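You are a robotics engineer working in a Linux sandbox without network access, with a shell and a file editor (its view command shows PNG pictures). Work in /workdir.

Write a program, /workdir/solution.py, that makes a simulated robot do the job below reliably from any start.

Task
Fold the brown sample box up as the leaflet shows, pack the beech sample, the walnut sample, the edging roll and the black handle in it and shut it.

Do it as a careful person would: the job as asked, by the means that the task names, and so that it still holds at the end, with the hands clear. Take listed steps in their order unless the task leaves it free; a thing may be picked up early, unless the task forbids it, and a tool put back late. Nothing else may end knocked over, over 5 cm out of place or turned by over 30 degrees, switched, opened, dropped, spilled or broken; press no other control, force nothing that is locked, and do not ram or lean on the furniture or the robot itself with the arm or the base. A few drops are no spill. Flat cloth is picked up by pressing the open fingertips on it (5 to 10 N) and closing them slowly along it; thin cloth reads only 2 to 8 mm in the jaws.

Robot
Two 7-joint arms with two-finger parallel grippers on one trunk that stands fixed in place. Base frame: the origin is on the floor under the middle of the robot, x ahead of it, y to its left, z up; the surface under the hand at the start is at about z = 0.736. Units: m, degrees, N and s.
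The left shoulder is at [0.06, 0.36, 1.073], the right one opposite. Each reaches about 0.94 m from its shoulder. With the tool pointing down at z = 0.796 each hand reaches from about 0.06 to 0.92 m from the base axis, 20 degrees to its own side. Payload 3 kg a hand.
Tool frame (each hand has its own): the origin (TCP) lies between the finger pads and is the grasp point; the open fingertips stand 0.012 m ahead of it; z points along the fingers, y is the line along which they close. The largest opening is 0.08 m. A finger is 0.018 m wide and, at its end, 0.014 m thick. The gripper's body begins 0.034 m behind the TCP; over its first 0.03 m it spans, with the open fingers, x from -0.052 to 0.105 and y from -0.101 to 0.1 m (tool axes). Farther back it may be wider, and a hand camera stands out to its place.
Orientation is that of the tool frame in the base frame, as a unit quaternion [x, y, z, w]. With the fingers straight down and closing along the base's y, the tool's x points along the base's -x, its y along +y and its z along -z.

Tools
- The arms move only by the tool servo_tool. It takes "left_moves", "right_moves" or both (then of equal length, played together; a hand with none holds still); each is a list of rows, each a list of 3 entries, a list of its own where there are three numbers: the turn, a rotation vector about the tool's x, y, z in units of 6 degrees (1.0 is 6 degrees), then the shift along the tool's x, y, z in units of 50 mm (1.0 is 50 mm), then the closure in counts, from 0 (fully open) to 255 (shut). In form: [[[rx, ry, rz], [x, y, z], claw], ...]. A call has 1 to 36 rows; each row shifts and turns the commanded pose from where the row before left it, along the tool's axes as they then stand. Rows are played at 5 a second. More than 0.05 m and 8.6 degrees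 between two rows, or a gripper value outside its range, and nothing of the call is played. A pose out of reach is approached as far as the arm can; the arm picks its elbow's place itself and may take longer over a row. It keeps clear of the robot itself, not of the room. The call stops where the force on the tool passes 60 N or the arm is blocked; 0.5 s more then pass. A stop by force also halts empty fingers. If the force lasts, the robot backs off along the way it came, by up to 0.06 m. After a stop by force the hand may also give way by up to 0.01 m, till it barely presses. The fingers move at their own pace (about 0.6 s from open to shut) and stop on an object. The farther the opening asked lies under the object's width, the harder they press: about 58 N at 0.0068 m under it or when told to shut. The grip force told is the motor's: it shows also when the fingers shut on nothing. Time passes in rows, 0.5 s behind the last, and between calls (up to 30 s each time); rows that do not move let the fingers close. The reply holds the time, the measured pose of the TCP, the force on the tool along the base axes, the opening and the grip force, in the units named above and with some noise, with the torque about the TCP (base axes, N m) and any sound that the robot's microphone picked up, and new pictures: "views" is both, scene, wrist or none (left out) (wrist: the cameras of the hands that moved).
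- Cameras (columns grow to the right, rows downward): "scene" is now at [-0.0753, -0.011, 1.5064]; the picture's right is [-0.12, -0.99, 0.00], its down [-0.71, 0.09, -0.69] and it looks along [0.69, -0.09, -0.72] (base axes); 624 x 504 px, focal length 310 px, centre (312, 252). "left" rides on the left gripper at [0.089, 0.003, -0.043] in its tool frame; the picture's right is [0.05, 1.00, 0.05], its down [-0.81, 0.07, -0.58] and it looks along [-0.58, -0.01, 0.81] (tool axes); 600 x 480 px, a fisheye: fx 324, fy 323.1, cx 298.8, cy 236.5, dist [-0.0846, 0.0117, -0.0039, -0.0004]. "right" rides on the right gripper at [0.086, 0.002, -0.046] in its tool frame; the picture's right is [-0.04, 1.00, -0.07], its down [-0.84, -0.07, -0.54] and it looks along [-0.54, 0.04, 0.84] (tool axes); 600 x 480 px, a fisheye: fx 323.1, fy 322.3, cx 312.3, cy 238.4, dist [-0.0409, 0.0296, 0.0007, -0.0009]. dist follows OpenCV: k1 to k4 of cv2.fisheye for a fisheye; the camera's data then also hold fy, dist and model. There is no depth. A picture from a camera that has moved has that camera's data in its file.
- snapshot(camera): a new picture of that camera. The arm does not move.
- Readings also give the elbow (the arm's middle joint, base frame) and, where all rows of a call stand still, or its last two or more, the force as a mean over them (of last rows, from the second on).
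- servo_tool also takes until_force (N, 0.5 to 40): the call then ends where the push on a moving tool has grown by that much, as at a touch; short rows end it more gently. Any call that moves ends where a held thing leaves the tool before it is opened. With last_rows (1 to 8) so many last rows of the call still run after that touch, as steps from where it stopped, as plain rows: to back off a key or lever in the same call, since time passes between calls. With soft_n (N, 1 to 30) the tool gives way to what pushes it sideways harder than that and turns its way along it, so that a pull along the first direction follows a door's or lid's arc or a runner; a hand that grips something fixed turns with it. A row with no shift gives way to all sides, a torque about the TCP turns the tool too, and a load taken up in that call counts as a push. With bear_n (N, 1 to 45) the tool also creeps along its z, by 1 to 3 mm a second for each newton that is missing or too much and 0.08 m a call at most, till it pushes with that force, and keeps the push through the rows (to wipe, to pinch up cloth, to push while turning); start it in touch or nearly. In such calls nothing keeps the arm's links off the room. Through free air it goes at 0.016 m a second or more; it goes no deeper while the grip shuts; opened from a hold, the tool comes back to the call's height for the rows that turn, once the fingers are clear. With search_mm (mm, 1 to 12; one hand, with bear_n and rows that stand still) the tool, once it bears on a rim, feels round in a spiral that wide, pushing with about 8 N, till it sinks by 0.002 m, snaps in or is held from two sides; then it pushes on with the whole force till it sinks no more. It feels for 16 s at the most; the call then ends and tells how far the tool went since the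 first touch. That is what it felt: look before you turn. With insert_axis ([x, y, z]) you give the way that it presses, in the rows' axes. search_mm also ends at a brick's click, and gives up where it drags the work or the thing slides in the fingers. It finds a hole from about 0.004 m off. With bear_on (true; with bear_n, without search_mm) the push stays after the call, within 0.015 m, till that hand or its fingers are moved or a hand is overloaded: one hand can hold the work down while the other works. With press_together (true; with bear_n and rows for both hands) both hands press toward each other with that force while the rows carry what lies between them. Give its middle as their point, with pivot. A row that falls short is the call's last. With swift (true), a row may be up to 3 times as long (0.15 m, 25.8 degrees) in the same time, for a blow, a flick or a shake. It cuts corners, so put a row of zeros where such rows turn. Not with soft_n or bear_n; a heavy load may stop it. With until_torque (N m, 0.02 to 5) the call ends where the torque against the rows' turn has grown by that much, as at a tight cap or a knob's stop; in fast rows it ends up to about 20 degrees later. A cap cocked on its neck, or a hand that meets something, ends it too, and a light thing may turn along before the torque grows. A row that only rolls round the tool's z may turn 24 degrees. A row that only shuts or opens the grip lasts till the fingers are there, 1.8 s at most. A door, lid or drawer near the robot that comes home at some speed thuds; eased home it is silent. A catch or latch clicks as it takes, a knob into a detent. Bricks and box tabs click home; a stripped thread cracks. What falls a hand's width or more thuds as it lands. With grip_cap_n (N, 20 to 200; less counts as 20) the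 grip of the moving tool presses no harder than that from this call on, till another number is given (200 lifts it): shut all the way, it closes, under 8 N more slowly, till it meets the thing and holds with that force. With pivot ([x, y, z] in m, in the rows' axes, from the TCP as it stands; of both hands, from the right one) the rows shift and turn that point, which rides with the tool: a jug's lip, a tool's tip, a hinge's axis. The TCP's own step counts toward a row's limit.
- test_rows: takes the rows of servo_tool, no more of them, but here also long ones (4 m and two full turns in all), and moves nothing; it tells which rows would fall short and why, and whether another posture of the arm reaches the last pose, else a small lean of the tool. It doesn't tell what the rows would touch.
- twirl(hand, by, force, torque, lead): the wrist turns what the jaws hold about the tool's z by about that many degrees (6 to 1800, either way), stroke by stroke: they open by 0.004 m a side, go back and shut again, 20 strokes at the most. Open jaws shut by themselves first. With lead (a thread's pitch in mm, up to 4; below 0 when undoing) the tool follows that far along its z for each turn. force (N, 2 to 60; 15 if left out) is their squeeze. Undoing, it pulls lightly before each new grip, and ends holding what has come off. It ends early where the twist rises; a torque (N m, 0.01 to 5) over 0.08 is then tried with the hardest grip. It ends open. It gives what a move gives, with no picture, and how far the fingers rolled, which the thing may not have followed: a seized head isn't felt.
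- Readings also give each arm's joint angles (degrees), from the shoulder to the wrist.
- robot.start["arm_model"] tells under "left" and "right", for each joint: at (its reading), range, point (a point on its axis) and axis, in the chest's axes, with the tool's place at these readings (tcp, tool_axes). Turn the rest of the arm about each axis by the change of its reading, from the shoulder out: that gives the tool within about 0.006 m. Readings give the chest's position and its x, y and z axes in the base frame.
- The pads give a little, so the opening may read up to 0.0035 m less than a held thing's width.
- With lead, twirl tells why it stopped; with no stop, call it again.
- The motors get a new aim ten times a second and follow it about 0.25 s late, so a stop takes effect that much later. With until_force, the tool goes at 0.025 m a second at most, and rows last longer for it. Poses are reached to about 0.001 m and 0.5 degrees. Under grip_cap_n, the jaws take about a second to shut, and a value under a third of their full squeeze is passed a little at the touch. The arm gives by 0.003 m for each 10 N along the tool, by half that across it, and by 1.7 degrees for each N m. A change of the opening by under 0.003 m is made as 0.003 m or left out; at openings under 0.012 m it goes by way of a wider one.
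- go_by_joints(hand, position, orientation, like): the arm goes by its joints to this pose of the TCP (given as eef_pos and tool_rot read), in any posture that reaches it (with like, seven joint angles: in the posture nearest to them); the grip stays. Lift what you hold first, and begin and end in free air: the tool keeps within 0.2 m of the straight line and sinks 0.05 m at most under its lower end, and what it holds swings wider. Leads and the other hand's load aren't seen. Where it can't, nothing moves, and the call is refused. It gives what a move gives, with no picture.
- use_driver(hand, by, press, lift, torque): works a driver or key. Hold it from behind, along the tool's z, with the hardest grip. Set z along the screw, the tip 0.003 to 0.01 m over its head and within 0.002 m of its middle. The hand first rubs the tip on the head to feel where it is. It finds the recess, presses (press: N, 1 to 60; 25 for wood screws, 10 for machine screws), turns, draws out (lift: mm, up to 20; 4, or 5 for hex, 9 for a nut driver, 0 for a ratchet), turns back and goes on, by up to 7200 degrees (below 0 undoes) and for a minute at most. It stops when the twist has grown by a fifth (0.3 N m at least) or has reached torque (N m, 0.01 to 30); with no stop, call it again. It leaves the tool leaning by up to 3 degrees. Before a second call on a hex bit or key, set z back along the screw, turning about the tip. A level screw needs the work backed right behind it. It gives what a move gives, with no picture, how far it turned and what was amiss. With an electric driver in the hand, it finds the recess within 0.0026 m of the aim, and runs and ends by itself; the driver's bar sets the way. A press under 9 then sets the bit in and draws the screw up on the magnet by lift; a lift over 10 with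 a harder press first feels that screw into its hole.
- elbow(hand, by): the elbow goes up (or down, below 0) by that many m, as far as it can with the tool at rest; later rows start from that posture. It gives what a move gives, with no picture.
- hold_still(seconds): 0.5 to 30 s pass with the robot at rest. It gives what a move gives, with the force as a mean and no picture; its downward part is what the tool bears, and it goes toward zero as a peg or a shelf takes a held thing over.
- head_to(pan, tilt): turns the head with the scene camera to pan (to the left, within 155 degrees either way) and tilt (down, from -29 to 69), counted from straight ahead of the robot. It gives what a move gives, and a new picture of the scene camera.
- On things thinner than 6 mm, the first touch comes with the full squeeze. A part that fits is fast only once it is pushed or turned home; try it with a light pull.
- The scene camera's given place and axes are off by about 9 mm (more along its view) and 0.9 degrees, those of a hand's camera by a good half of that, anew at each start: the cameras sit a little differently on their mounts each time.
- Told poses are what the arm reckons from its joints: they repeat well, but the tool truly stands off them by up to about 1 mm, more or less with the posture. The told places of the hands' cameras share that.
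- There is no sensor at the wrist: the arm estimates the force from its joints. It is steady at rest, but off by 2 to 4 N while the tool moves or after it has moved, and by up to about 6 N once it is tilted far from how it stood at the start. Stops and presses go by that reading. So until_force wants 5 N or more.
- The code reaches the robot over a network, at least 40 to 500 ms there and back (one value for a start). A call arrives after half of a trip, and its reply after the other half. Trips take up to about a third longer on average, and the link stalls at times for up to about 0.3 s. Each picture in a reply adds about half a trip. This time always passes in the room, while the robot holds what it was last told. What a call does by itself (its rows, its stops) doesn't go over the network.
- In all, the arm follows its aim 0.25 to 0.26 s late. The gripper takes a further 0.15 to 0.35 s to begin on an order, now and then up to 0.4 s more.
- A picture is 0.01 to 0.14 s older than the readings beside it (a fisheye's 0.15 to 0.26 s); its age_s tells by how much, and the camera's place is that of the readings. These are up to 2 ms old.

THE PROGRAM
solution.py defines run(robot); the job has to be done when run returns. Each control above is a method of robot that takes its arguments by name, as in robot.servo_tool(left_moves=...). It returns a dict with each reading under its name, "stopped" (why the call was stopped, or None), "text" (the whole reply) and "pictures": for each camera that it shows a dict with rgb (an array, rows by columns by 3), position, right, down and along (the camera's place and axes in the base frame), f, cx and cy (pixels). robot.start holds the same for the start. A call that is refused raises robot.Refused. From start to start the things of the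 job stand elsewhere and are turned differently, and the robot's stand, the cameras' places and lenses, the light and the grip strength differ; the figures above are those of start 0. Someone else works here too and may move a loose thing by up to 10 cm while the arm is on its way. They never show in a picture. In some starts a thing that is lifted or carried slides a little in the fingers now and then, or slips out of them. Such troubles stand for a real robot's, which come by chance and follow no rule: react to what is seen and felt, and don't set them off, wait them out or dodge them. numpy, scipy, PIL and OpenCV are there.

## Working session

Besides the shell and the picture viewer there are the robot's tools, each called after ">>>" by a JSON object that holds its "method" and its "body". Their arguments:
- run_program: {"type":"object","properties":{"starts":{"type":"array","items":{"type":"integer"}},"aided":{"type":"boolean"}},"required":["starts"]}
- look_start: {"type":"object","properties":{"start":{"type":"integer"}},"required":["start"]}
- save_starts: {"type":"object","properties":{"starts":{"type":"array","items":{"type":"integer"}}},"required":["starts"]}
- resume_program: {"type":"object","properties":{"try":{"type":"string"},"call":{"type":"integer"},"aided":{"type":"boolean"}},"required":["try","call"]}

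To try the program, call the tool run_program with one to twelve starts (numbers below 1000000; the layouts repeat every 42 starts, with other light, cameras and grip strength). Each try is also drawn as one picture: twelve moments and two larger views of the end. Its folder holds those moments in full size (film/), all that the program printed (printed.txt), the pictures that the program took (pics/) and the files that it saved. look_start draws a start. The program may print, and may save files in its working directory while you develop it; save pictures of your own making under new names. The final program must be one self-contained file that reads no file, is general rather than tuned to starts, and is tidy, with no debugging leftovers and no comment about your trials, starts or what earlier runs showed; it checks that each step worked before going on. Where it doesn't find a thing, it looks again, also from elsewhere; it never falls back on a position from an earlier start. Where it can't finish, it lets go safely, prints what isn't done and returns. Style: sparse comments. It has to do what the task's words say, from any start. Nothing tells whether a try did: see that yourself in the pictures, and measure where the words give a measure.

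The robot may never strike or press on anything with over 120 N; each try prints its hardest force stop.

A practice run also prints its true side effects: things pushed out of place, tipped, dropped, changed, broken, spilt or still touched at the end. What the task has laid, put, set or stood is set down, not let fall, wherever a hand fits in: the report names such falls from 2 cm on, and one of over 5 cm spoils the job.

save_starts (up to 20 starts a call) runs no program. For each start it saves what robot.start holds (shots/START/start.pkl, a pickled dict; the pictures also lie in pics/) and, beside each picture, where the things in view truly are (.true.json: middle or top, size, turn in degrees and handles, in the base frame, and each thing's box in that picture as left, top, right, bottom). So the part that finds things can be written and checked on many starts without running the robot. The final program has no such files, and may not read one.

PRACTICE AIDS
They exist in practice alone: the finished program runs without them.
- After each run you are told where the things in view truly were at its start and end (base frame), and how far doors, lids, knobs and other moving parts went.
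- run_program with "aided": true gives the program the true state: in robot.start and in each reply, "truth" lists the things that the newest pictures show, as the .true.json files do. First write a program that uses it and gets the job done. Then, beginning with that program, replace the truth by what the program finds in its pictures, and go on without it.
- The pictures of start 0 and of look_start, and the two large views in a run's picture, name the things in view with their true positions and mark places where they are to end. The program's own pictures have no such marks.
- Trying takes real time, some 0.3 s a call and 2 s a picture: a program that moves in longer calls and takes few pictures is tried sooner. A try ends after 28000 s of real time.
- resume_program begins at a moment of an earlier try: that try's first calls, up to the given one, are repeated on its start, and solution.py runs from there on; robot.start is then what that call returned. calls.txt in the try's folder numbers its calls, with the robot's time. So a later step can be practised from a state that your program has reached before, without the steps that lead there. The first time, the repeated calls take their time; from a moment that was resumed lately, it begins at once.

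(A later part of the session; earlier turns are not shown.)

View /workdir/dev/a.png

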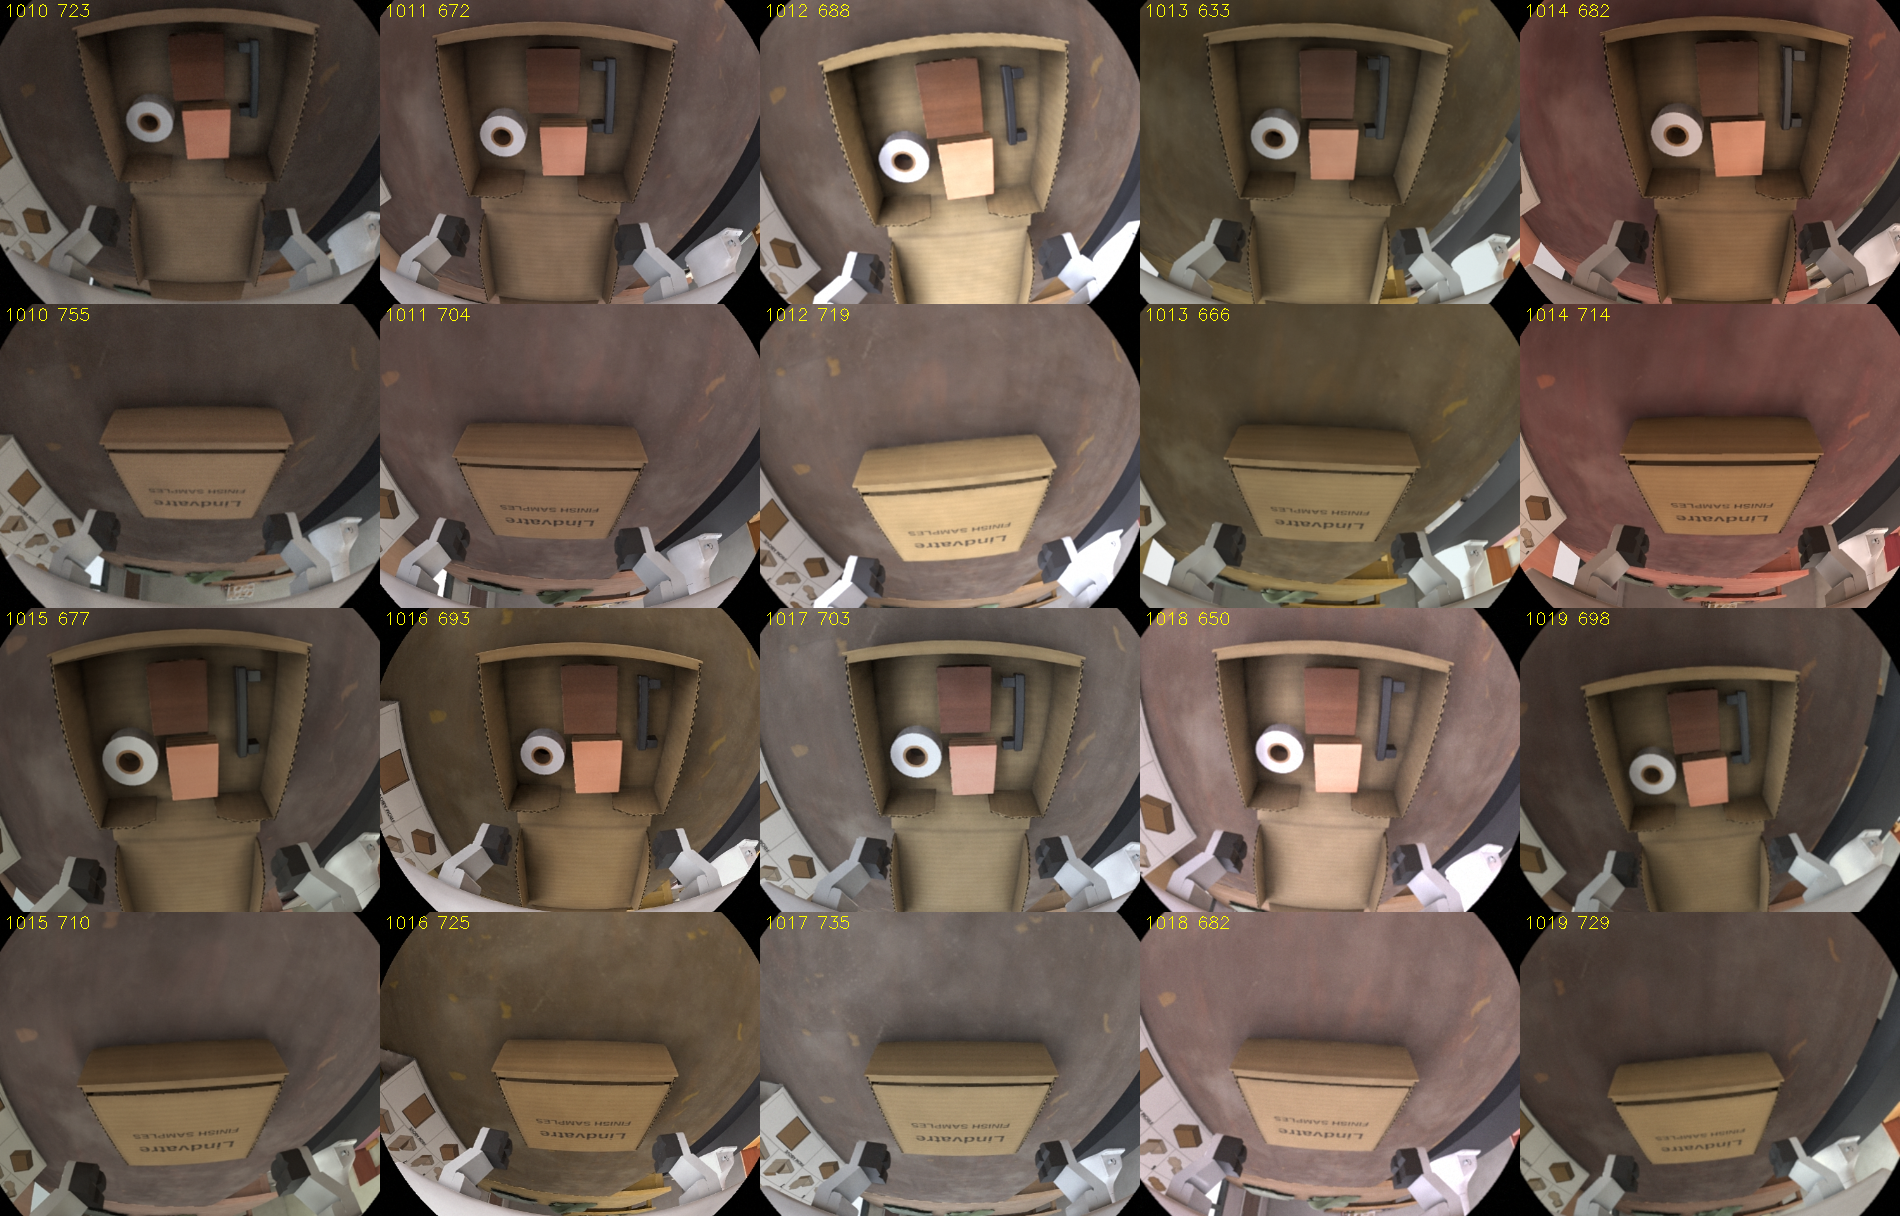

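View /workdir/runs/109_start1010/film.png

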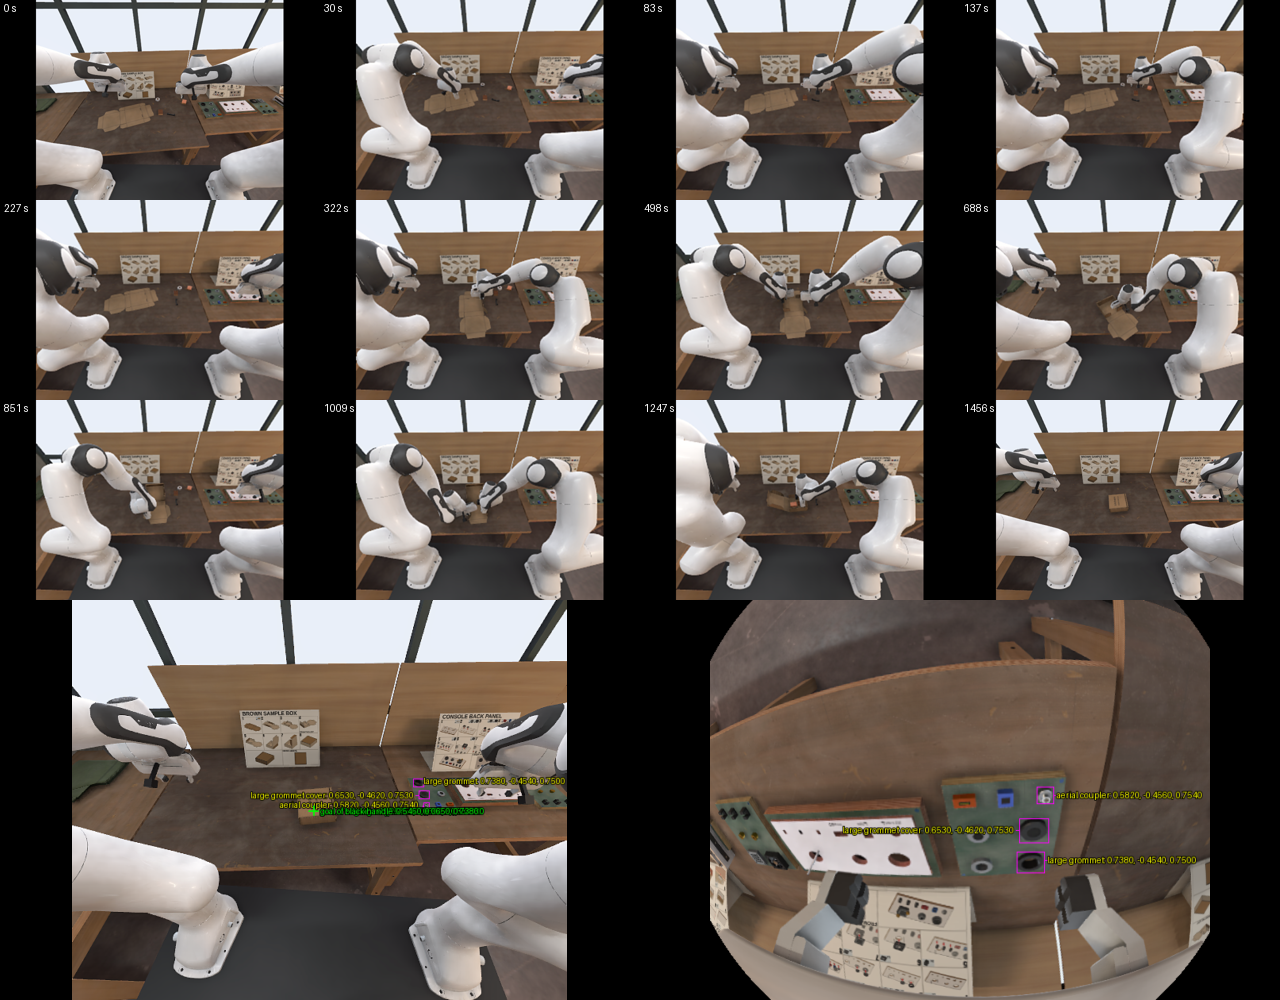

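>>> {"method": "run_program", "body": {"starts": [1020,1021,1022,1023,1024,1025,1026,1027,1028,1029]}}

```text
start 1020: the program ran to its end; ended at 1154 s after 653 calls; force stops 0; side effects: none; picture: runs/110_start1020/film.png
truly, at the start (base frame, m): brown sample box middle [0.607, 0.144, 0.739], turned 42.0 degrees; beech sample middle [0.77, -0.007, 0.747], turned 13.0 degrees; brown sample box inside top [0.606, 0.145, 0.74], turned 42.0 degrees; walnut sample middle [0.608, -0.181, 0.747], turned -31.0 degrees; edging roll middle [0.564, -0.061, 0.747], turned 0.0 degrees; black handle middle [0.77, -0.16, 0.743], turned -38.0 degrees; brown sample box back wall middle [0.535, 0.223, 0.739], turned to -0.0 degrees (shut 90.0, open 0.0); brown sample box left back ear middle [0.454, 0.147, 0.739], turned to 0.0 degrees (shut 90.0, open 0.0); brown sample box lid middle [0.467, 0.297, 0.739], turned to 0.0 degrees (shut 90.0, open 0.0); brown sample box right back ear middle [0.617, 0.297, 0.739], turned to 0.0 degrees (shut 90.0, open 0.0); brown sample box left side middle [0.525, 0.069, 0.739], turned to 0.0 degrees (shut 90.0, open 0.0); brown sample box left lid wing middle [0.39, 0.231, 0.739], turned to 0.0 degrees (shut 90.0, open 0.0); brown sample box right side middle [0.689, 0.219, 0.739], turned to 0.0 degrees (shut 90.0, open 0.0); brown sample box right lid wing middle [0.539, 0.368, 0.739], turned to 0.0 degrees (shut 90.0, open 0.0); brown sample box front wall middle [0.679, 0.066, 0.739], turned to -0.0 degrees (shut 90.0, open 0.0); brown sample box left front ear middle [0.597, -0.01, 0.739], turned to -0.0 degrees (shut 90.0, open 0.0)
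truly, at the end (base frame, m): aerial coupler middle [0.55, -0.494, 0.756], turned -91.0 degrees; large grommet cover middle [0.62, -0.507, 0.755], turned -91.0 degrees; large grommet middle [0.705, -0.508, 0.752], turned -91.0 degrees
truly, parts that move: brown sample box back wall turns from 90 (shut) to 0 (open) degrees: -0 at the start, -1.4 to 90.5 on the way, 87.4 at the end; brown sample box left back ear turns from 90 (shut) to 0 (open) degrees: 0 at the start, -57.5 to 153.1 on the way, 89.4 at the end; brown sample box lid turns from 90 (shut) to 0 (open) degrees: 0 at the start, -2.9 to 92.3 on the way, 92.3 at the end; brown sample box right back ear turns from 90 (shut) to 0 (open) degrees: 0 at the start, -56.4 to 154 on the way, 89.5 at the end; brown sample box left side turns from 90 (shut) to 0 (open) degrees: 0 at the start, 0 to 154.3 on the way, 90.4 at the end; brown sample box left lid wing turns from 90 (shut) to 0 (open) degrees: 0 at the start, 0 to 154.9 on the way, 91.3 at the end; brown sample box right side turns from 90 (shut) to 0 (open) degrees: 0 at the start, 0 to 154 on the way, 91.5 at the end; brown sample box right lid wing turns from 90 (shut) to 0 (open) degrees: 0 at the start, 0 to 156.1 on the way, 92.1 at the end
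The box is folded, packed and shut.

start 1021: the program ran to its end; ended at 1211 s after 653 calls; force stops 0; side effects: none; picture: runs/110_start1021/film.png
truly, at the start (base frame, m): brown sample box middle [0.668, 0.215, 0.741], turned 109.0 degrees; beech sample middle [0.732, -0.202, 0.748], turned 134.0 degrees; brown sample box inside top [0.666, 0.215, 0.742], turned 109.0 degrees; walnut sample middle [0.73, -0.027, 0.748], turned -4.0 degrees; edging roll middle [0.586, -0.207, 0.748], turned 83.0 degrees; black handle middle [0.559, -0.042, 0.745], turned 88.0 degrees; brown sample box right back ear middle [0.532, 0.287, 0.741], turned to 0.0 degrees (shut 90.0, open 0.0); brown sample box back wall middle [0.567, 0.181, 0.741], turned to -0.0 degrees (shut 90.0, open 0.0); brown sample box right lid wing middle [0.436, 0.244, 0.741], turned to 0.0 degrees (shut 90.0, open 0.0); brown sample box right side middle [0.633, 0.321, 0.741], turned to 0.0 degrees (shut 90.0, open 0.0); brown sample box lid middle [0.472, 0.149, 0.741], turned to 0.0 degrees (shut 90.0, open 0.0); aerial coupler middle [0.57, -0.454, 0.758], turned -88.0 degrees; large grommet cover middle [0.641, -0.464, 0.757], turned -88.0 degrees; brown sample box left back ear middle [0.603, 0.076, 0.741], turned to 0.0 degrees (shut 90.0, open 0.0); brown sample box left lid wing middle [0.501, 0.052, 0.741], turned to 0.0 degrees (shut 90.0, open 0.0); brown sample box lid flap middle [0.38, 0.118, 0.741], turned to 0.0 degrees (shut 90.0, open 0.0)
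truly, at the end (base frame, m): brown sample box middle [0.548, 0.064, 0.741], turned 10.0 degrees; aerial coupler middle [0.57, -0.454, 0.758], turned -88.0 degrees; large grommet cover middle [0.641, -0.464, 0.757], turned -88.0 degrees; large grommet middle [0.725, -0.461, 0.754], turned -88.0 degrees
truly, parts that move: brown sample box right back ear turns from 90 (shut) to 0 (open) degrees: 0 at the start, -53.4 to 151.8 on the way, 89.5 at the end; brown sample box back wall turns from 90 (shut) to 0 (open) degrees: -0 at the start, -1.4 to 90.5 on the way, 87.4 at the end; brown sample box right lid wing turns from 90 (shut) to 0 (open) degrees: 0 at the start, 0 to 155.7 on the way, 91.8 at the end; brown sample box right side turns from 90 (shut) to 0 (open) degrees: 0 at the start, 0 to 153.1 on the way, 91.5 at the end; brown sample box lid turns from 90 (shut) to 0 (open) degrees: 0 at the start, -2.8 to 92.7 on the way, 92.7 at the end; brown sample box left back ear turns from 90 (shut) to 0 (open) degrees: 0 at the start, -47.4 to 152.1 on the way, 89.4 at the end; brown sample box left lid wing turns from 90 (shut) to 0 (open) degrees: 0 at the start, 0 to 155.3 on the way, 91.2 at the end; brown sample box lid flap turns from 90 (shut) to 0 (open) degrees: 0 at the start, -1.2 to 108.6 on the way, 87 at the end
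The box is folded, packed and shut.

start 1022: the program ran to its end; ended at 1335 s after 697 calls; force stops 0; side effects: none; picture: runs/110_start1022/film.png
truly, at the start (base frame, m): brown sample box middle [0.605, 0.275, 0.741], turned -17.0 degrees; beech sample middle [0.696, -0.026, 0.748], turned 70.0 degrees; brown sample box inside top [0.606, 0.277, 0.742], turned -17.0 degrees; walnut sample middle [0.761, -0.179, 0.748], turned -12.0 degrees; edging roll middle [0.525, -0.026, 0.749], turned -10.0 degrees; black handle middle [0.844, 0.088, 0.745], turned -67.0 degrees; brown sample box left side middle [0.499, 0.308, 0.741], turned to 0.0 degrees (shut 90.0, open 0.0); brown sample box left back ear middle [0.53, 0.409, 0.741], turned to 0.0 degrees (shut 90.0, open 0.0); brown sample box back wall middle [0.636, 0.377, 0.741], turned to -0.0 degrees (shut 90.0, open 0.0); brown sample box left front ear middle [0.468, 0.205, 0.741], turned to -0.0 degrees (shut 90.0, open 0.0); brown sample box left lid wing middle [0.57, 0.506, 0.741], turned to 0.0 degrees (shut 90.0, open 0.0); brown sample box lid middle [0.666, 0.473, 0.741], turned to 0.0 degrees (shut 90.0, open 0.0); brown sample box front wall middle [0.574, 0.174, 0.741], turned to -0.0 degrees (shut 90.0, open 0.0); brown sample box right side middle [0.712, 0.243, 0.741], turned to 0.0 degrees (shut 90.0, open 0.0); brown sample box right back ear middle [0.742, 0.344, 0.741], turned to 0.0 degrees (shut 90.0, open 0.0); brown sample box wall top middle [0.566, 0.147, 0.741], turned to -0.0 degrees (shut 90.0, open 0.0)
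truly, at the end (base frame, m): brown sample box middle [0.548, 0.063, 0.741], turned 10.0 degrees; aerial coupler middle [0.571, -0.398, 0.758], turned -84.0 degrees; large grommet cover middle [0.642, -0.403, 0.757], turned -84.0 degrees; large grommet middle [0.726, -0.394, 0.754], turned -84.0 degrees
truly, parts that move: brown sample box left side turns from 90 (shut) to 0 (open) degrees: 0 at the start, 0 to 151.2 on the way, 90 at the end; brown sample box left back ear turns from 90 (shut) to 0 (open) degrees: 0 at the start, -46.3 to 153.6 on the way, 89.4 at the end; brown sample box back wall turns from 90 (shut) to 0 (open) degrees: -0 at the start, -1.4 to 90.5 on the way, 87.4 at the end; brown sample box left front ear turns from 90 (shut) to 0 (open) degrees: -0 at the start, -46.4 to 146.9 on the way, 89.6 at the end; brown sample box left lid wing turns from 90 (shut) to 0 (open) degrees: 0 at the start, 0 to 154.3 on the way, 89.8 at the end; brown sample box lid turns from 90 (shut) to 0 (open) degrees: 0 at the start, -1.5 to 92.1 on the way, 92.1 at the end; brown sample box front wall turns from 90 (shut) to 0 (open) degrees: -0 at the start, -0 to 90.8 on the way, 89.4 at the end; brown sample box right side turns from 90 (shut) to 0 (open) degrees: 0 at the start, 0 to 153.5 on the way, 91.5 at the end
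The box is folded, packed and shut.

start 1023: the program ran to its end; ended at 1170 s after 630 calls; force stops 0; side effects: none; picture: runs/110_start1023/film.png
truly, at the start (base frame, m): brown sample box middle [0.557, 0.191, 0.742], turned -29.0 degrees; beech sample middle [0.654, -0.187, 0.749], turned -7.0 degrees; brown sample box inside top [0.558, 0.192, 0.743], turned -29.0 degrees; walnut sample middle [0.643, -0.276, 0.749], turned 162.0 degrees; edging roll middle [0.685, -0.089, 0.749], turned -175.0 degrees; black handle middle [0.718, -0.298, 0.746], turned -28.0 degrees; brown sample box left side middle [0.46, 0.245, 0.742], turned to 0.0 degrees (shut 90.0, open 0.0); brown sample box front wall middle [0.506, 0.098, 0.742], turned to -0.0 degrees (shut 90.0, open 0.0); brown sample box back wall middle [0.609, 0.284, 0.742], turned to -0.0 degrees (shut 90.0, open 0.0); brown sample box left front ear middle [0.408, 0.151, 0.742], turned to -0.0 degrees (shut 90.0, open 0.0); brown sample box wall top middle [0.492, 0.074, 0.742], turned to -0.0 degrees (shut 90.0, open 0.0); brown sample box left back ear middle [0.512, 0.337, 0.742], turned to 0.0 degrees (shut 90.0, open 0.0); brown sample box right side middle [0.655, 0.137, 0.742], turned to 0.0 degrees (shut 90.0, open 0.0); brown sample box inner wall middle [0.479, 0.05, 0.742], turned to 0.0 degrees (shut 90.0, open 0.0); brown sample box right front ear middle [0.602, 0.043, 0.742], turned to -0.0 degrees (shut 90.0, open 0.0); brown sample box right back ear middle [0.706, 0.23, 0.742], turned to 0.0 degrees (shut 90.0, open 0.0)
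truly, at the end (base frame, m): aerial coupler middle [0.454, -0.513, 0.759], turned -96.0 degrees; large grommet cover middle [0.523, -0.532, 0.758], turned -96.0 degrees; large grommet middle [0.607, -0.541, 0.755], turned -96.0 degrees
truly, parts that move: brown sample box left side turns from 90 (shut) to 0 (open) degrees: 0 at the start, 0 to 152.5 on the way, 90.5 at the end; brown sample box front wall turns from 90 (shut) to 0 (open) degrees: -0 at the start, -0 to 90.9 on the way, 89.4 at the end; brown sample box back wall turns from 90 (shut) to 0 (open) degrees: -0 at the start, -1.3 to 90.6 on the way, 87.4 at the end; brown sample box left front ear turns from 90 (shut) to 0 (open) degrees: -0 at the start, -51.2 to 149.2 on the way, 89.6 at the end; brown sample box wall top turns from 90 (shut) to 0 (open) degrees: -0 at the start, -0 to 97.8 on the way, 90 at the end; brown sample box left back ear turns from 90 (shut) to 0 (open) degrees: 0 at the start, -51.2 to 154.2 on the way, 89.5 at the end; brown sample box right side turns from 90 (shut) to 0 (open) degrees: 0 at the start, 0 to 153.4 on the way, 91.5 at the end; brown sample box inner wall turns from 90 (shut) to 0 (open) degrees: 0 at the start, 0 to 111.6 on the way, 89.1 at the end
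The box is folded, packed and shut.

start 1024: the program ran to its end; ended at 1126 s after 627 calls; force stops 0; side effects: none; picture: runs/110_start1024/film.png
truly, at the start (base frame, m): brown sample box middle [0.492, 0.124, 0.749], turned 27.0 degrees; beech sample middle [0.697, 0.025, 0.756], turned 32.0 degrees; brown sample box inside top [0.491, 0.125, 0.75], turned 27.0 degrees; walnut sample middle [0.664, -0.277, 0.756], turned -54.0 degrees; edging roll middle [0.606, -0.137, 0.757], turned -47.0 degrees; black handle middle [0.756, -0.198, 0.753], turned 3.0 degrees; brown sample box right side middle [0.591, 0.174, 0.749], turned to 0.0 degrees (shut 90.0, open 0.0); brown sample box right back ear middle [0.542, 0.268, 0.749], turned to 0.0 degrees (shut 90.0, open 0.0); brown sample box right front ear middle [0.64, 0.079, 0.749], turned to -0.0 degrees (shut 90.0, open 0.0); brown sample box back wall middle [0.443, 0.218, 0.749], turned to -0.0 degrees (shut 90.0, open 0.0); brown sample box front wall middle [0.54, 0.029, 0.749], turned to -0.0 degrees (shut 90.0, open 0.0); brown sample box wall top middle [0.553, 0.004, 0.749], turned to -0.0 degrees (shut 90.0, open 0.0); brown sample box inner wall middle [0.566, -0.02, 0.749], turned to 0.0 degrees (shut 90.0, open 0.0); brown sample box right lid wing middle [0.485, 0.357, 0.749], turned to 0.0 degrees (shut 90.0, open 0.0); leaflet middle [0.873, 0.24, 0.88], turned -78.0 degrees; brown sample box left side middle [0.393, 0.073, 0.749], turned to 0.0 degrees (shut 90.0, open 0.0)
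truly, at the end (base frame, m): brown sample box middle [0.546, 0.062, 0.749], turned 10.0 degrees; aerial coupler middle [0.573, -0.556, 0.766], turned -84.0 degrees; large grommet cover middle [0.644, -0.56, 0.765], turned -84.0 degrees; large grommet middle [0.728, -0.551, 0.762], turned -84.0 degrees
truly, parts that move: brown sample box right side turns from 90 (shut) to 0 (open) degrees: 0 at the start, 0 to 153 on the way, 91.5 at the end; brown sample box right back ear turns from 90 (shut) to 0 (open) degrees: 0 at the start, -52.9 to 153.4 on the way, 89.5 at the end; brown sample box right front ear turns from 90 (shut) to 0 (open) degrees: -0 at the start, -53 to 148.5 on the way, 89.6 at the end; brown sample box back wall turns from 90 (shut) to 0 (open) degrees: -0 at the start, -0.9 to 90.5 on the way, 87.4 at the end; brown sample box front wall turns from 90 (shut) to 0 (open) degrees: -0 at the start, -1.1 to 90.9 on the way, 89.4 at the end; brown sample box wall top turns from 90 (shut) to 0 (open) degrees: -0 at the start, -1.5 to 97.5 on the way, 90.2 at the end; brown sample box inner wall turns from 90 (shut) to 0 (open) degrees: 0 at the start, -1.4 to 109.1 on the way, 89 at the end; brown sample box right lid wing turns from 90 (shut) to 0 (open) degrees: 0 at the start, 0 to 152.5 on the way, 90.1 at the end
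The box is folded, packed and shut.

start 1025: the program ran to its end; ended at 1303 s after 714 calls; force stops 0; side effects: none; picture: runs/110_start1025/film.png
truly, at the start (base frame, m): brown sample box middle [0.679, 0.168, 0.735], turned -12.0 degrees; beech sample middle [0.839, 0.009, 0.743], turned 121.0 degrees; brown sample box inside top [0.68, 0.17, 0.737], turned -12.0 degrees; walnut sample middle [0.799, -0.207, 0.743], turned 139.0 degrees; edging roll middle [0.731, -0.054, 0.744], turned 22.0 degrees; black handle middle [0.525, -0.099, 0.739], turned -45.0 degrees; brown sample box left side middle [0.571, 0.192, 0.735], turned to 0.0 degrees (shut 90.0, open 0.0); brown sample box left back ear middle [0.593, 0.295, 0.735], turned to 0.0 degrees (shut 90.0, open 0.0); brown sample box inner wall middle [0.645, 0.011, 0.735], turned to 0.0 degrees (shut 90.0, open 0.0); brown sample box left front ear middle [0.548, 0.087, 0.735], turned to -0.0 degrees (shut 90.0, open 0.0); brown sample box left lid wing middle [0.626, 0.395, 0.735], turned to 0.0 degrees (shut 90.0, open 0.0); brown sample box wall top middle [0.651, 0.037, 0.735], turned to -0.0 degrees (shut 90.0, open 0.0); brown sample box back wall middle [0.702, 0.272, 0.735], turned to -0.0 degrees (shut 90.0, open 0.0); aerial coupler middle [0.637, -0.47, 0.752], turned -84.0 degrees; brown sample box front wall middle [0.657, 0.065, 0.735], turned to -0.0 degrees (shut 90.0, open 0.0); brown sample box lid middle [0.723, 0.371, 0.735], turned to 0.0 degrees (shut 90.0, open 0.0)
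truly, at the end (base frame, m): brown sample box middle [0.546, 0.065, 0.735], turned 10.0 degrees; aerial coupler middle [0.637, -0.47, 0.752], turned -84.0 degrees; large grommet cover middle [0.708, -0.475, 0.751], turned -84.0 degrees; large grommet middle [0.793, -0.465, 0.748], turned -84.0 degrees
truly, parts that move: brown sample box left side turns from 90 (shut) to 0 (open) degrees: 0 at the start, 0 to 151.9 on the way, 90.6 at the end; brown sample box left back ear turns from 90 (shut) to 0 (open) degrees: 0 at the start, -49 to 153.6 on the way, 89.5 at the end; brown sample box inner wall turns from 90 (shut) to 0 (open) degrees: 0 at the start, 0 to 109.6 on the way, 87 at the end; brown sample box left front ear turns from 90 (shut) to 0 (open) degrees: -0 at the start, -49 to 149.6 on the way, 89.6 at the end; brown sample box left lid wing turns from 90 (shut) to 0 (open) degrees: 0 at the start, 0 to 152.2 on the way, 89.7 at the end; brown sample box wall top turns from 90 (shut) to 0 (open) degrees: -0 at the start, -0.1 to 97.5 on the way, 92.2 at the end; brown sample box back wall turns from 90 (shut) to 0 (open) degrees: -0 at the start, -1.3 to 90.5 on the way, 87.4 at the end; brown sample box front wall turns from 90 (shut) to 0 (open) degrees: -0 at the start, -1.3 to 91 on the way, 89.4 at the end
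The box is folded, packed and shut.

start 1026: the program ran to its end; ended at 1316 s after 678 calls; force stops 0; side effects: none; picture: runs/110_start1026/film.png
truly, at the start (base frame, m): brown sample box middle [0.539, 0.189, 0.748], turned 13.0 degrees; beech sample middle [0.819, -0.05, 0.755], turned 68.0 degrees; brown sample box inside top [0.538, 0.191, 0.749], turned 13.0 degrees; walnut sample middle [0.728, 0.04, 0.755], turned -133.0 degrees; edging roll middle [0.538, -0.088, 0.757], turned -100.0 degrees; black handle middle [0.679, -0.188, 0.752], turned -79.0 degrees; brown sample box back wall middle [0.515, 0.293, 0.748], turned to -0.0 degrees (shut 90.0, open 0.0); brown sample box left back ear middle [0.407, 0.267, 0.748], turned to 0.0 degrees (shut 90.0, open 0.0); brown sample box lid middle [0.492, 0.391, 0.748], turned to 0.0 degrees (shut 90.0, open 0.0); brown sample box right back ear middle [0.623, 0.317, 0.748], turned to 0.0 degrees (shut 90.0, open 0.0); brown sample box left side middle [0.43, 0.164, 0.748], turned to 0.0 degrees (shut 90.0, open 0.0); brown sample box left lid wing middle [0.393, 0.371, 0.748], turned to 0.0 degrees (shut 90.0, open 0.0); brown sample box right side middle [0.647, 0.214, 0.748], turned to 0.0 degrees (shut 90.0, open 0.0); brown sample box right lid wing middle [0.589, 0.417, 0.748], turned to 0.0 degrees (shut 90.0, open 0.0); large grommet cover middle [0.637, -0.486, 0.764], turned -84.0 degrees; aerial coupler middle [0.566, -0.481, 0.765], turned -84.0 degrees
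truly, at the end (base frame, m): brown sample box inside top [0.546, 0.065, 0.749], turned 10.0 degrees; aerial coupler middle [0.566, -0.481, 0.765], turned -84.0 degrees; large grommet cover middle [0.637, -0.486, 0.764], turned -84.0 degrees; large grommet middle [0.722, -0.476, 0.761], turned -84.0 degrees
truly, parts that move: brown sample box back wall turns from 90 (shut) to 0 (open) degrees: -0 at the start, -1.3 to 90.5 on the way, 87.4 at the end; brown sample box left back ear turns from 90 (shut) to 0 (open) degrees: 0 at the start, -52 to 153.7 on the way, 89.4 at the end; brown sample box lid turns from 90 (shut) to 0 (open) degrees: 0 at the start, -2.9 to 92.7 on the way, 92.7 at the end; brown sample box right back ear turns from 90 (shut) to 0 (open) degrees: 0 at the start, -52.8 to 153.5 on the way, 89.5 at the end; brown sample box left side turns from 90 (shut) to 0 (open) degrees: 0 at the start, 0 to 152.7 on the way, 90.3 at the end; brown sample box left lid wing turns from 90 (shut) to 0 (open) degrees: 0 at the start, 0 to 155.8 on the way, 92.1 at the end; brown sample box right side turns from 90 (shut) to 0 (open) degrees: 0 at the start, 0 to 153 on the way, 91.5 at the end; brown sample box right lid wing turns from 90 (shut) to 0 (open) degrees: 0 at the start, 0 to 156.2 on the way, 92.5 at the end
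The box is folded, packed and shut.

start 1027: the program ran to its end; ended at 1283 s after 662 calls; force stops 0; side effects: none; picture: runs/110_start1027/film.png
truly, at the start (base frame, m): brown sample box middle [0.599, 0.091, 0.749], turned 109.0 degrees; beech sample middle [0.752, -0.269, 0.757], turned 11.0 degrees; brown sample box inside top [0.597, 0.091, 0.75], turned 109.0 degrees; walnut sample middle [0.795, -0.032, 0.757], turned 20.0 degrees; edging roll middle [0.572, -0.17, 0.756], turned -101.0 degrees; black handle middle [0.736, -0.164, 0.753], turned 45.0 degrees; brown sample box right back ear middle [0.463, 0.163, 0.749], turned to 0.0 degrees (shut 90.0, open 0.0); brown sample box right side middle [0.563, 0.197, 0.749], turned to 0.0 degrees (shut 90.0, open 0.0); brown sample box back wall middle [0.498, 0.057, 0.749], turned to -0.0 degrees (shut 90.0, open 0.0); brown sample box right lid wing middle [0.367, 0.12, 0.749], turned to 0.0 degrees (shut 90.0, open 0.0); brown sample box lid middle [0.402, 0.025, 0.749], turned to 0.0 degrees (shut 90.0, open 0.0); brown sample box left back ear middle [0.534, -0.048, 0.749], turned to 0.0 degrees (shut 90.0, open 0.0); brown sample box left lid wing middle [0.431, -0.072, 0.749], turned to 0.0 degrees (shut 90.0, open 0.0); brown sample box right front ear middle [0.665, 0.231, 0.749], turned to -0.0 degrees (shut 90.0, open 0.0); brown sample box front wall middle [0.699, 0.125, 0.749], turned to -0.0 degrees (shut 90.0, open 0.0); brown sample box left side middle [0.634, -0.014, 0.749], turned to 0.0 degrees (shut 90.0, open 0.0)
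truly, at the end (base frame, m): aerial coupler middle [0.546, -0.524, 0.766], turned -93.0 degrees; large grommet cover middle [0.615, -0.539, 0.765], turned -93.0 degrees; large grommet middle [0.7, -0.543, 0.762], turned -93.0 degrees
truly, parts that move: brown sample box right back ear turns from 90 (shut) to 0 (open) degrees: 0 at the start, -49.9 to 155.1 on the way, 89.5 at the end; brown sample box right side turns from 90 (shut) to 0 (open) degrees: 0 at the start, 0 to 152.1 on the way, 91.5 at the end; brown sample box back wall turns from 90 (shut) to 0 (open) degrees: -0 at the start, -1.4 to 90.5 on the way, 87.4 at the end; brown sample box right lid wing turns from 90 (shut) to 0 (open) degrees: 0 at the start, 0 to 154.9 on the way, 91.5 at the end; brown sample box lid turns from 90 (shut) to 0 (open) degrees: 0 at the start, -2.9 to 92.3 on the way, 92.3 at the end; brown sample box left back ear turns from 90 (shut) to 0 (open) degrees: 0 at the start, -60.5 to 153.8 on the way, 89.5 at the end; brown sample box left lid wing turns from 90 (shut) to 0 (open) degrees: 0 at the start, 0 to 154.4 on the way, 91.1 at the end; brown sample box right front ear turns from 90 (shut) to 0 (open) degrees: -0 at the start, -49.9 to 148.2 on the way, 89.6 at the end
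The box is folded, packed and shut.

start 1028: the program ran to its end; ended at 1144 s after 677 calls; force stops 0; side effects: none; picture: runs/110_start1028/film.png
truly, at the start (base frame, m): brown sample box middle [0.655, 0.138, 0.745], turned 34.0 degrees; beech sample middle [0.715, -0.135, 0.753], turned -19.0 degrees; brown sample box inside top [0.654, 0.14, 0.746], turned 34.0 degrees; walnut sample middle [0.609, -0.124, 0.753], turned -4.0 degrees; edging roll middle [0.875, -0.163, 0.753], turned -17.0 degrees; black handle middle [0.505, -0.01, 0.75], turned 9.0 degrees; brown sample box back wall middle [0.596, 0.227, 0.745], turned to -0.0 degrees (shut 90.0, open 0.0); brown sample box lid middle [0.539, 0.311, 0.745], turned to 0.0 degrees (shut 90.0, open 0.0); brown sample box left back ear middle [0.504, 0.164, 0.745], turned to 0.0 degrees (shut 90.0, open 0.0); brown sample box left lid wing middle [0.454, 0.257, 0.745], turned to 0.0 degrees (shut 90.0, open 0.0); brown sample box right lid wing middle [0.621, 0.369, 0.745], turned to 0.0 degrees (shut 90.0, open 0.0); brown sample box right back ear middle [0.688, 0.288, 0.745], turned to 0.0 degrees (shut 90.0, open 0.0); brown sample box lid flap middle [0.486, 0.391, 0.745], turned to 0.0 degrees (shut 90.0, open 0.0); brown sample box left side middle [0.562, 0.076, 0.745], turned to 0.0 degrees (shut 90.0, open 0.0); aerial coupler middle [0.481, -0.445, 0.762], turned -97.0 degrees; large grommet cover middle [0.549, -0.466, 0.761], turned -97.0 degrees
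truly, at the end (base frame, m): aerial coupler middle [0.481, -0.445, 0.762], turned -97.0 degrees; large grommet cover middle [0.549, -0.466, 0.761], turned -97.0 degrees; large grommet middle [0.634, -0.476, 0.758], turned -97.0 degrees; leaflet middle [0.758, -0.817, 0.876], turned -86.0 degrees
truly, parts that move: brown sample box back wall turns from 90 (shut) to 0 (open) degrees: -0 at the start, -1.3 to 90.5 on the way, 87.4 at the end; brown sample box lid turns from 90 (shut) to 0 (open) degrees: 0 at the start, -2 to 91.8 on the way, 91.8 at the end; brown sample box left back ear turns from 90 (shut) to 0 (open) degrees: 0 at the start, -50.3 to 153.8 on the way, 89.4 at the end; brown sample box left lid wing turns from 90 (shut) to 0 (open) degrees: 0 at the start, 0 to 157.3 on the way, 92.9 at the end; brown sample box right lid wing turns from 90 (shut) to 0 (open) degrees: 0 at the start, 0 to 157.2 on the way, 92.8 at the end; brown sample box right back ear turns from 90 (shut) to 0 (open) degrees: 0 at the start, -51.3 to 153.4 on the way, 89.5 at the end; brown sample box lid flap turns from 90 (shut) to 0 (open) degrees: 0 at the start, -0.1 to 108.1 on the way, 87.7 at the end; brown sample box left side turns from 90 (shut) to 0 (open) degrees: 0 at the start, 0 to 152.3 on the way, 90.2 at the end
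The box is folded, packed and shut.

start 1029: the program ran to its end; ended at 1343 s after 695 calls; force stops 0; side effects: none; picture: runs/110_start1029/film.png
truly, at the start (base frame, m): brown sample box middle [0.664, 0.164, 0.736], turned 49.0 degrees; beech sample middle [0.64, -0.154, 0.744], turned 100.0 degrees; brown sample box inside top [0.662, 0.165, 0.738], turned 49.0 degrees; walnut sample middle [0.859, -0.021, 0.744], turned -130.0 degrees; edging roll middle [0.636, -0.044, 0.744], turned -147.0 degrees; black handle middle [0.759, -0.015, 0.744], turned -48.0 degrees; brown sample box back wall middle [0.584, 0.234, 0.736], turned to 0.0 degrees (shut 90.0, open 0.0); brown sample box left back ear middle [0.511, 0.15, 0.736], turned to 0.0 degrees (shut 90.0, open 0.0); brown sample box left lid wing middle [0.439, 0.226, 0.736], turned to 0.0 degrees (shut 90.0, open 0.0); brown sample box lid middle [0.507, 0.3, 0.736], turned to 0.0 degrees (shut 90.0, open 0.0); brown sample box left side middle [0.591, 0.08, 0.736], turned to 0.0 degrees (shut 90.0, open 0.0); brown sample box right back ear middle [0.657, 0.317, 0.736], turned to 0.0 degrees (shut 90.0, open 0.0); brown sample box right lid wing middle [0.571, 0.378, 0.736], turned to 0.0 degrees (shut 90.0, open 0.0); brown sample box lid flap middle [0.435, 0.364, 0.736], turned to 0.0 degrees (shut 90.0, open 0.0); aerial coupler middle [0.606, -0.434, 0.753], turned -85.0 degrees; large grommet cover middle [0.677, -0.439, 0.752], turned -85.0 degrees
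truly, at the end (base frame, m): brown sample box inside top [0.543, 0.066, 0.738], turned 10.0 degrees; aerial coupler middle [0.606, -0.434, 0.753], turned -85.0 degrees; large grommet cover middle [0.677, -0.439, 0.752], turned -85.0 degrees; large grommet middle [0.762, -0.431, 0.749], turned -85.0 degrees
truly, parts that move: brown sample box back wall turns from 90 (shut) to 0 (open) degrees: 0 at the start, -1.4 to 90.5 on the way, 87.4 at the end; brown sample box left back ear turns from 90 (shut) to 0 (open) degrees: 0 at the start, -55.8 to 153.8 on the way, 89.5 at the end; brown sample box left lid wing turns from 90 (shut) to 0 (open) degrees: 0 at the start, 0 to 155.6 on the way, 92 at the end; brown sample box lid turns from 90 (shut) to 0 (open) degrees: 0 at the start, -2.2 to 92.5 on the way, 92.5 at the end; brown sample box left side turns from 90 (shut) to 0 (open) degrees: 0 at the start, 0 to 153.8 on the way, 91.3 at the end; brown sample box right back ear turns from 90 (shut) to 0 (open) degrees: 0 at the start, -51.3 to 154.7 on the way, 89.5 at the end; brown sample box right lid wing turns from 90 (shut) to 0 (open) degrees: 0 at the start, 0 to 153.6 on the way, 90.8 at the end; brown sample box lid flap turns from 90 (shut) to 0 (open) degrees: 0 at the start, 0 to 103.4 on the way, 87.1 at the end
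The box is folded, packed and shut.
```

```bash
cd /workdir && cat > dev/m.py <<'EOF'
import cv2,glob,numpy as np,sys
A=[];B=[]
for r in sorted(glob.glob(f'/workdir/runs/{sys.argv[1]}_start*')):
    fs=sorted(glob.glob(r+'/pics/*_right.png'),key=lambda f:int(f.split('/')[-1].split('_')[0]))
    for L,f in ((A,fs[-2]),(B,fs[-1])):
        im=cv2.resize(cv2.imread(f),(320,256),interpolation=cv2.INTER_AREA); cv2.putText(im,f'{r[-4:]} {f[-13:-10]}',(4,16),0,0.55,(0,255,255),1); L.append(im)
cv2.imwrite('/workdir/dev/a.png',np.vstack([np.hstack(A[:5]),np.hstack(B[:5]),np.hstack(A[5:]),np.hstack(B[5:])]))
EOF
python3 dev/m.py 110; grep -h -o "lock [0-9]* top=[0-9.]*" runs/{09,10}*/log.txt | awk -F= '{printf "%.0f\n",$2}' | sort -n | uniq -c; grep -l "top=9[12]" runs/{08,09,10}*/log.txt
```

```text
      1 84
     25 90
      6 91
      2 92
      1 93
      1 95
      1 102
      1 103
runs/098_start306/log.txt
runs/101_start311/log.txt
runs/104_start326/log.txt
```

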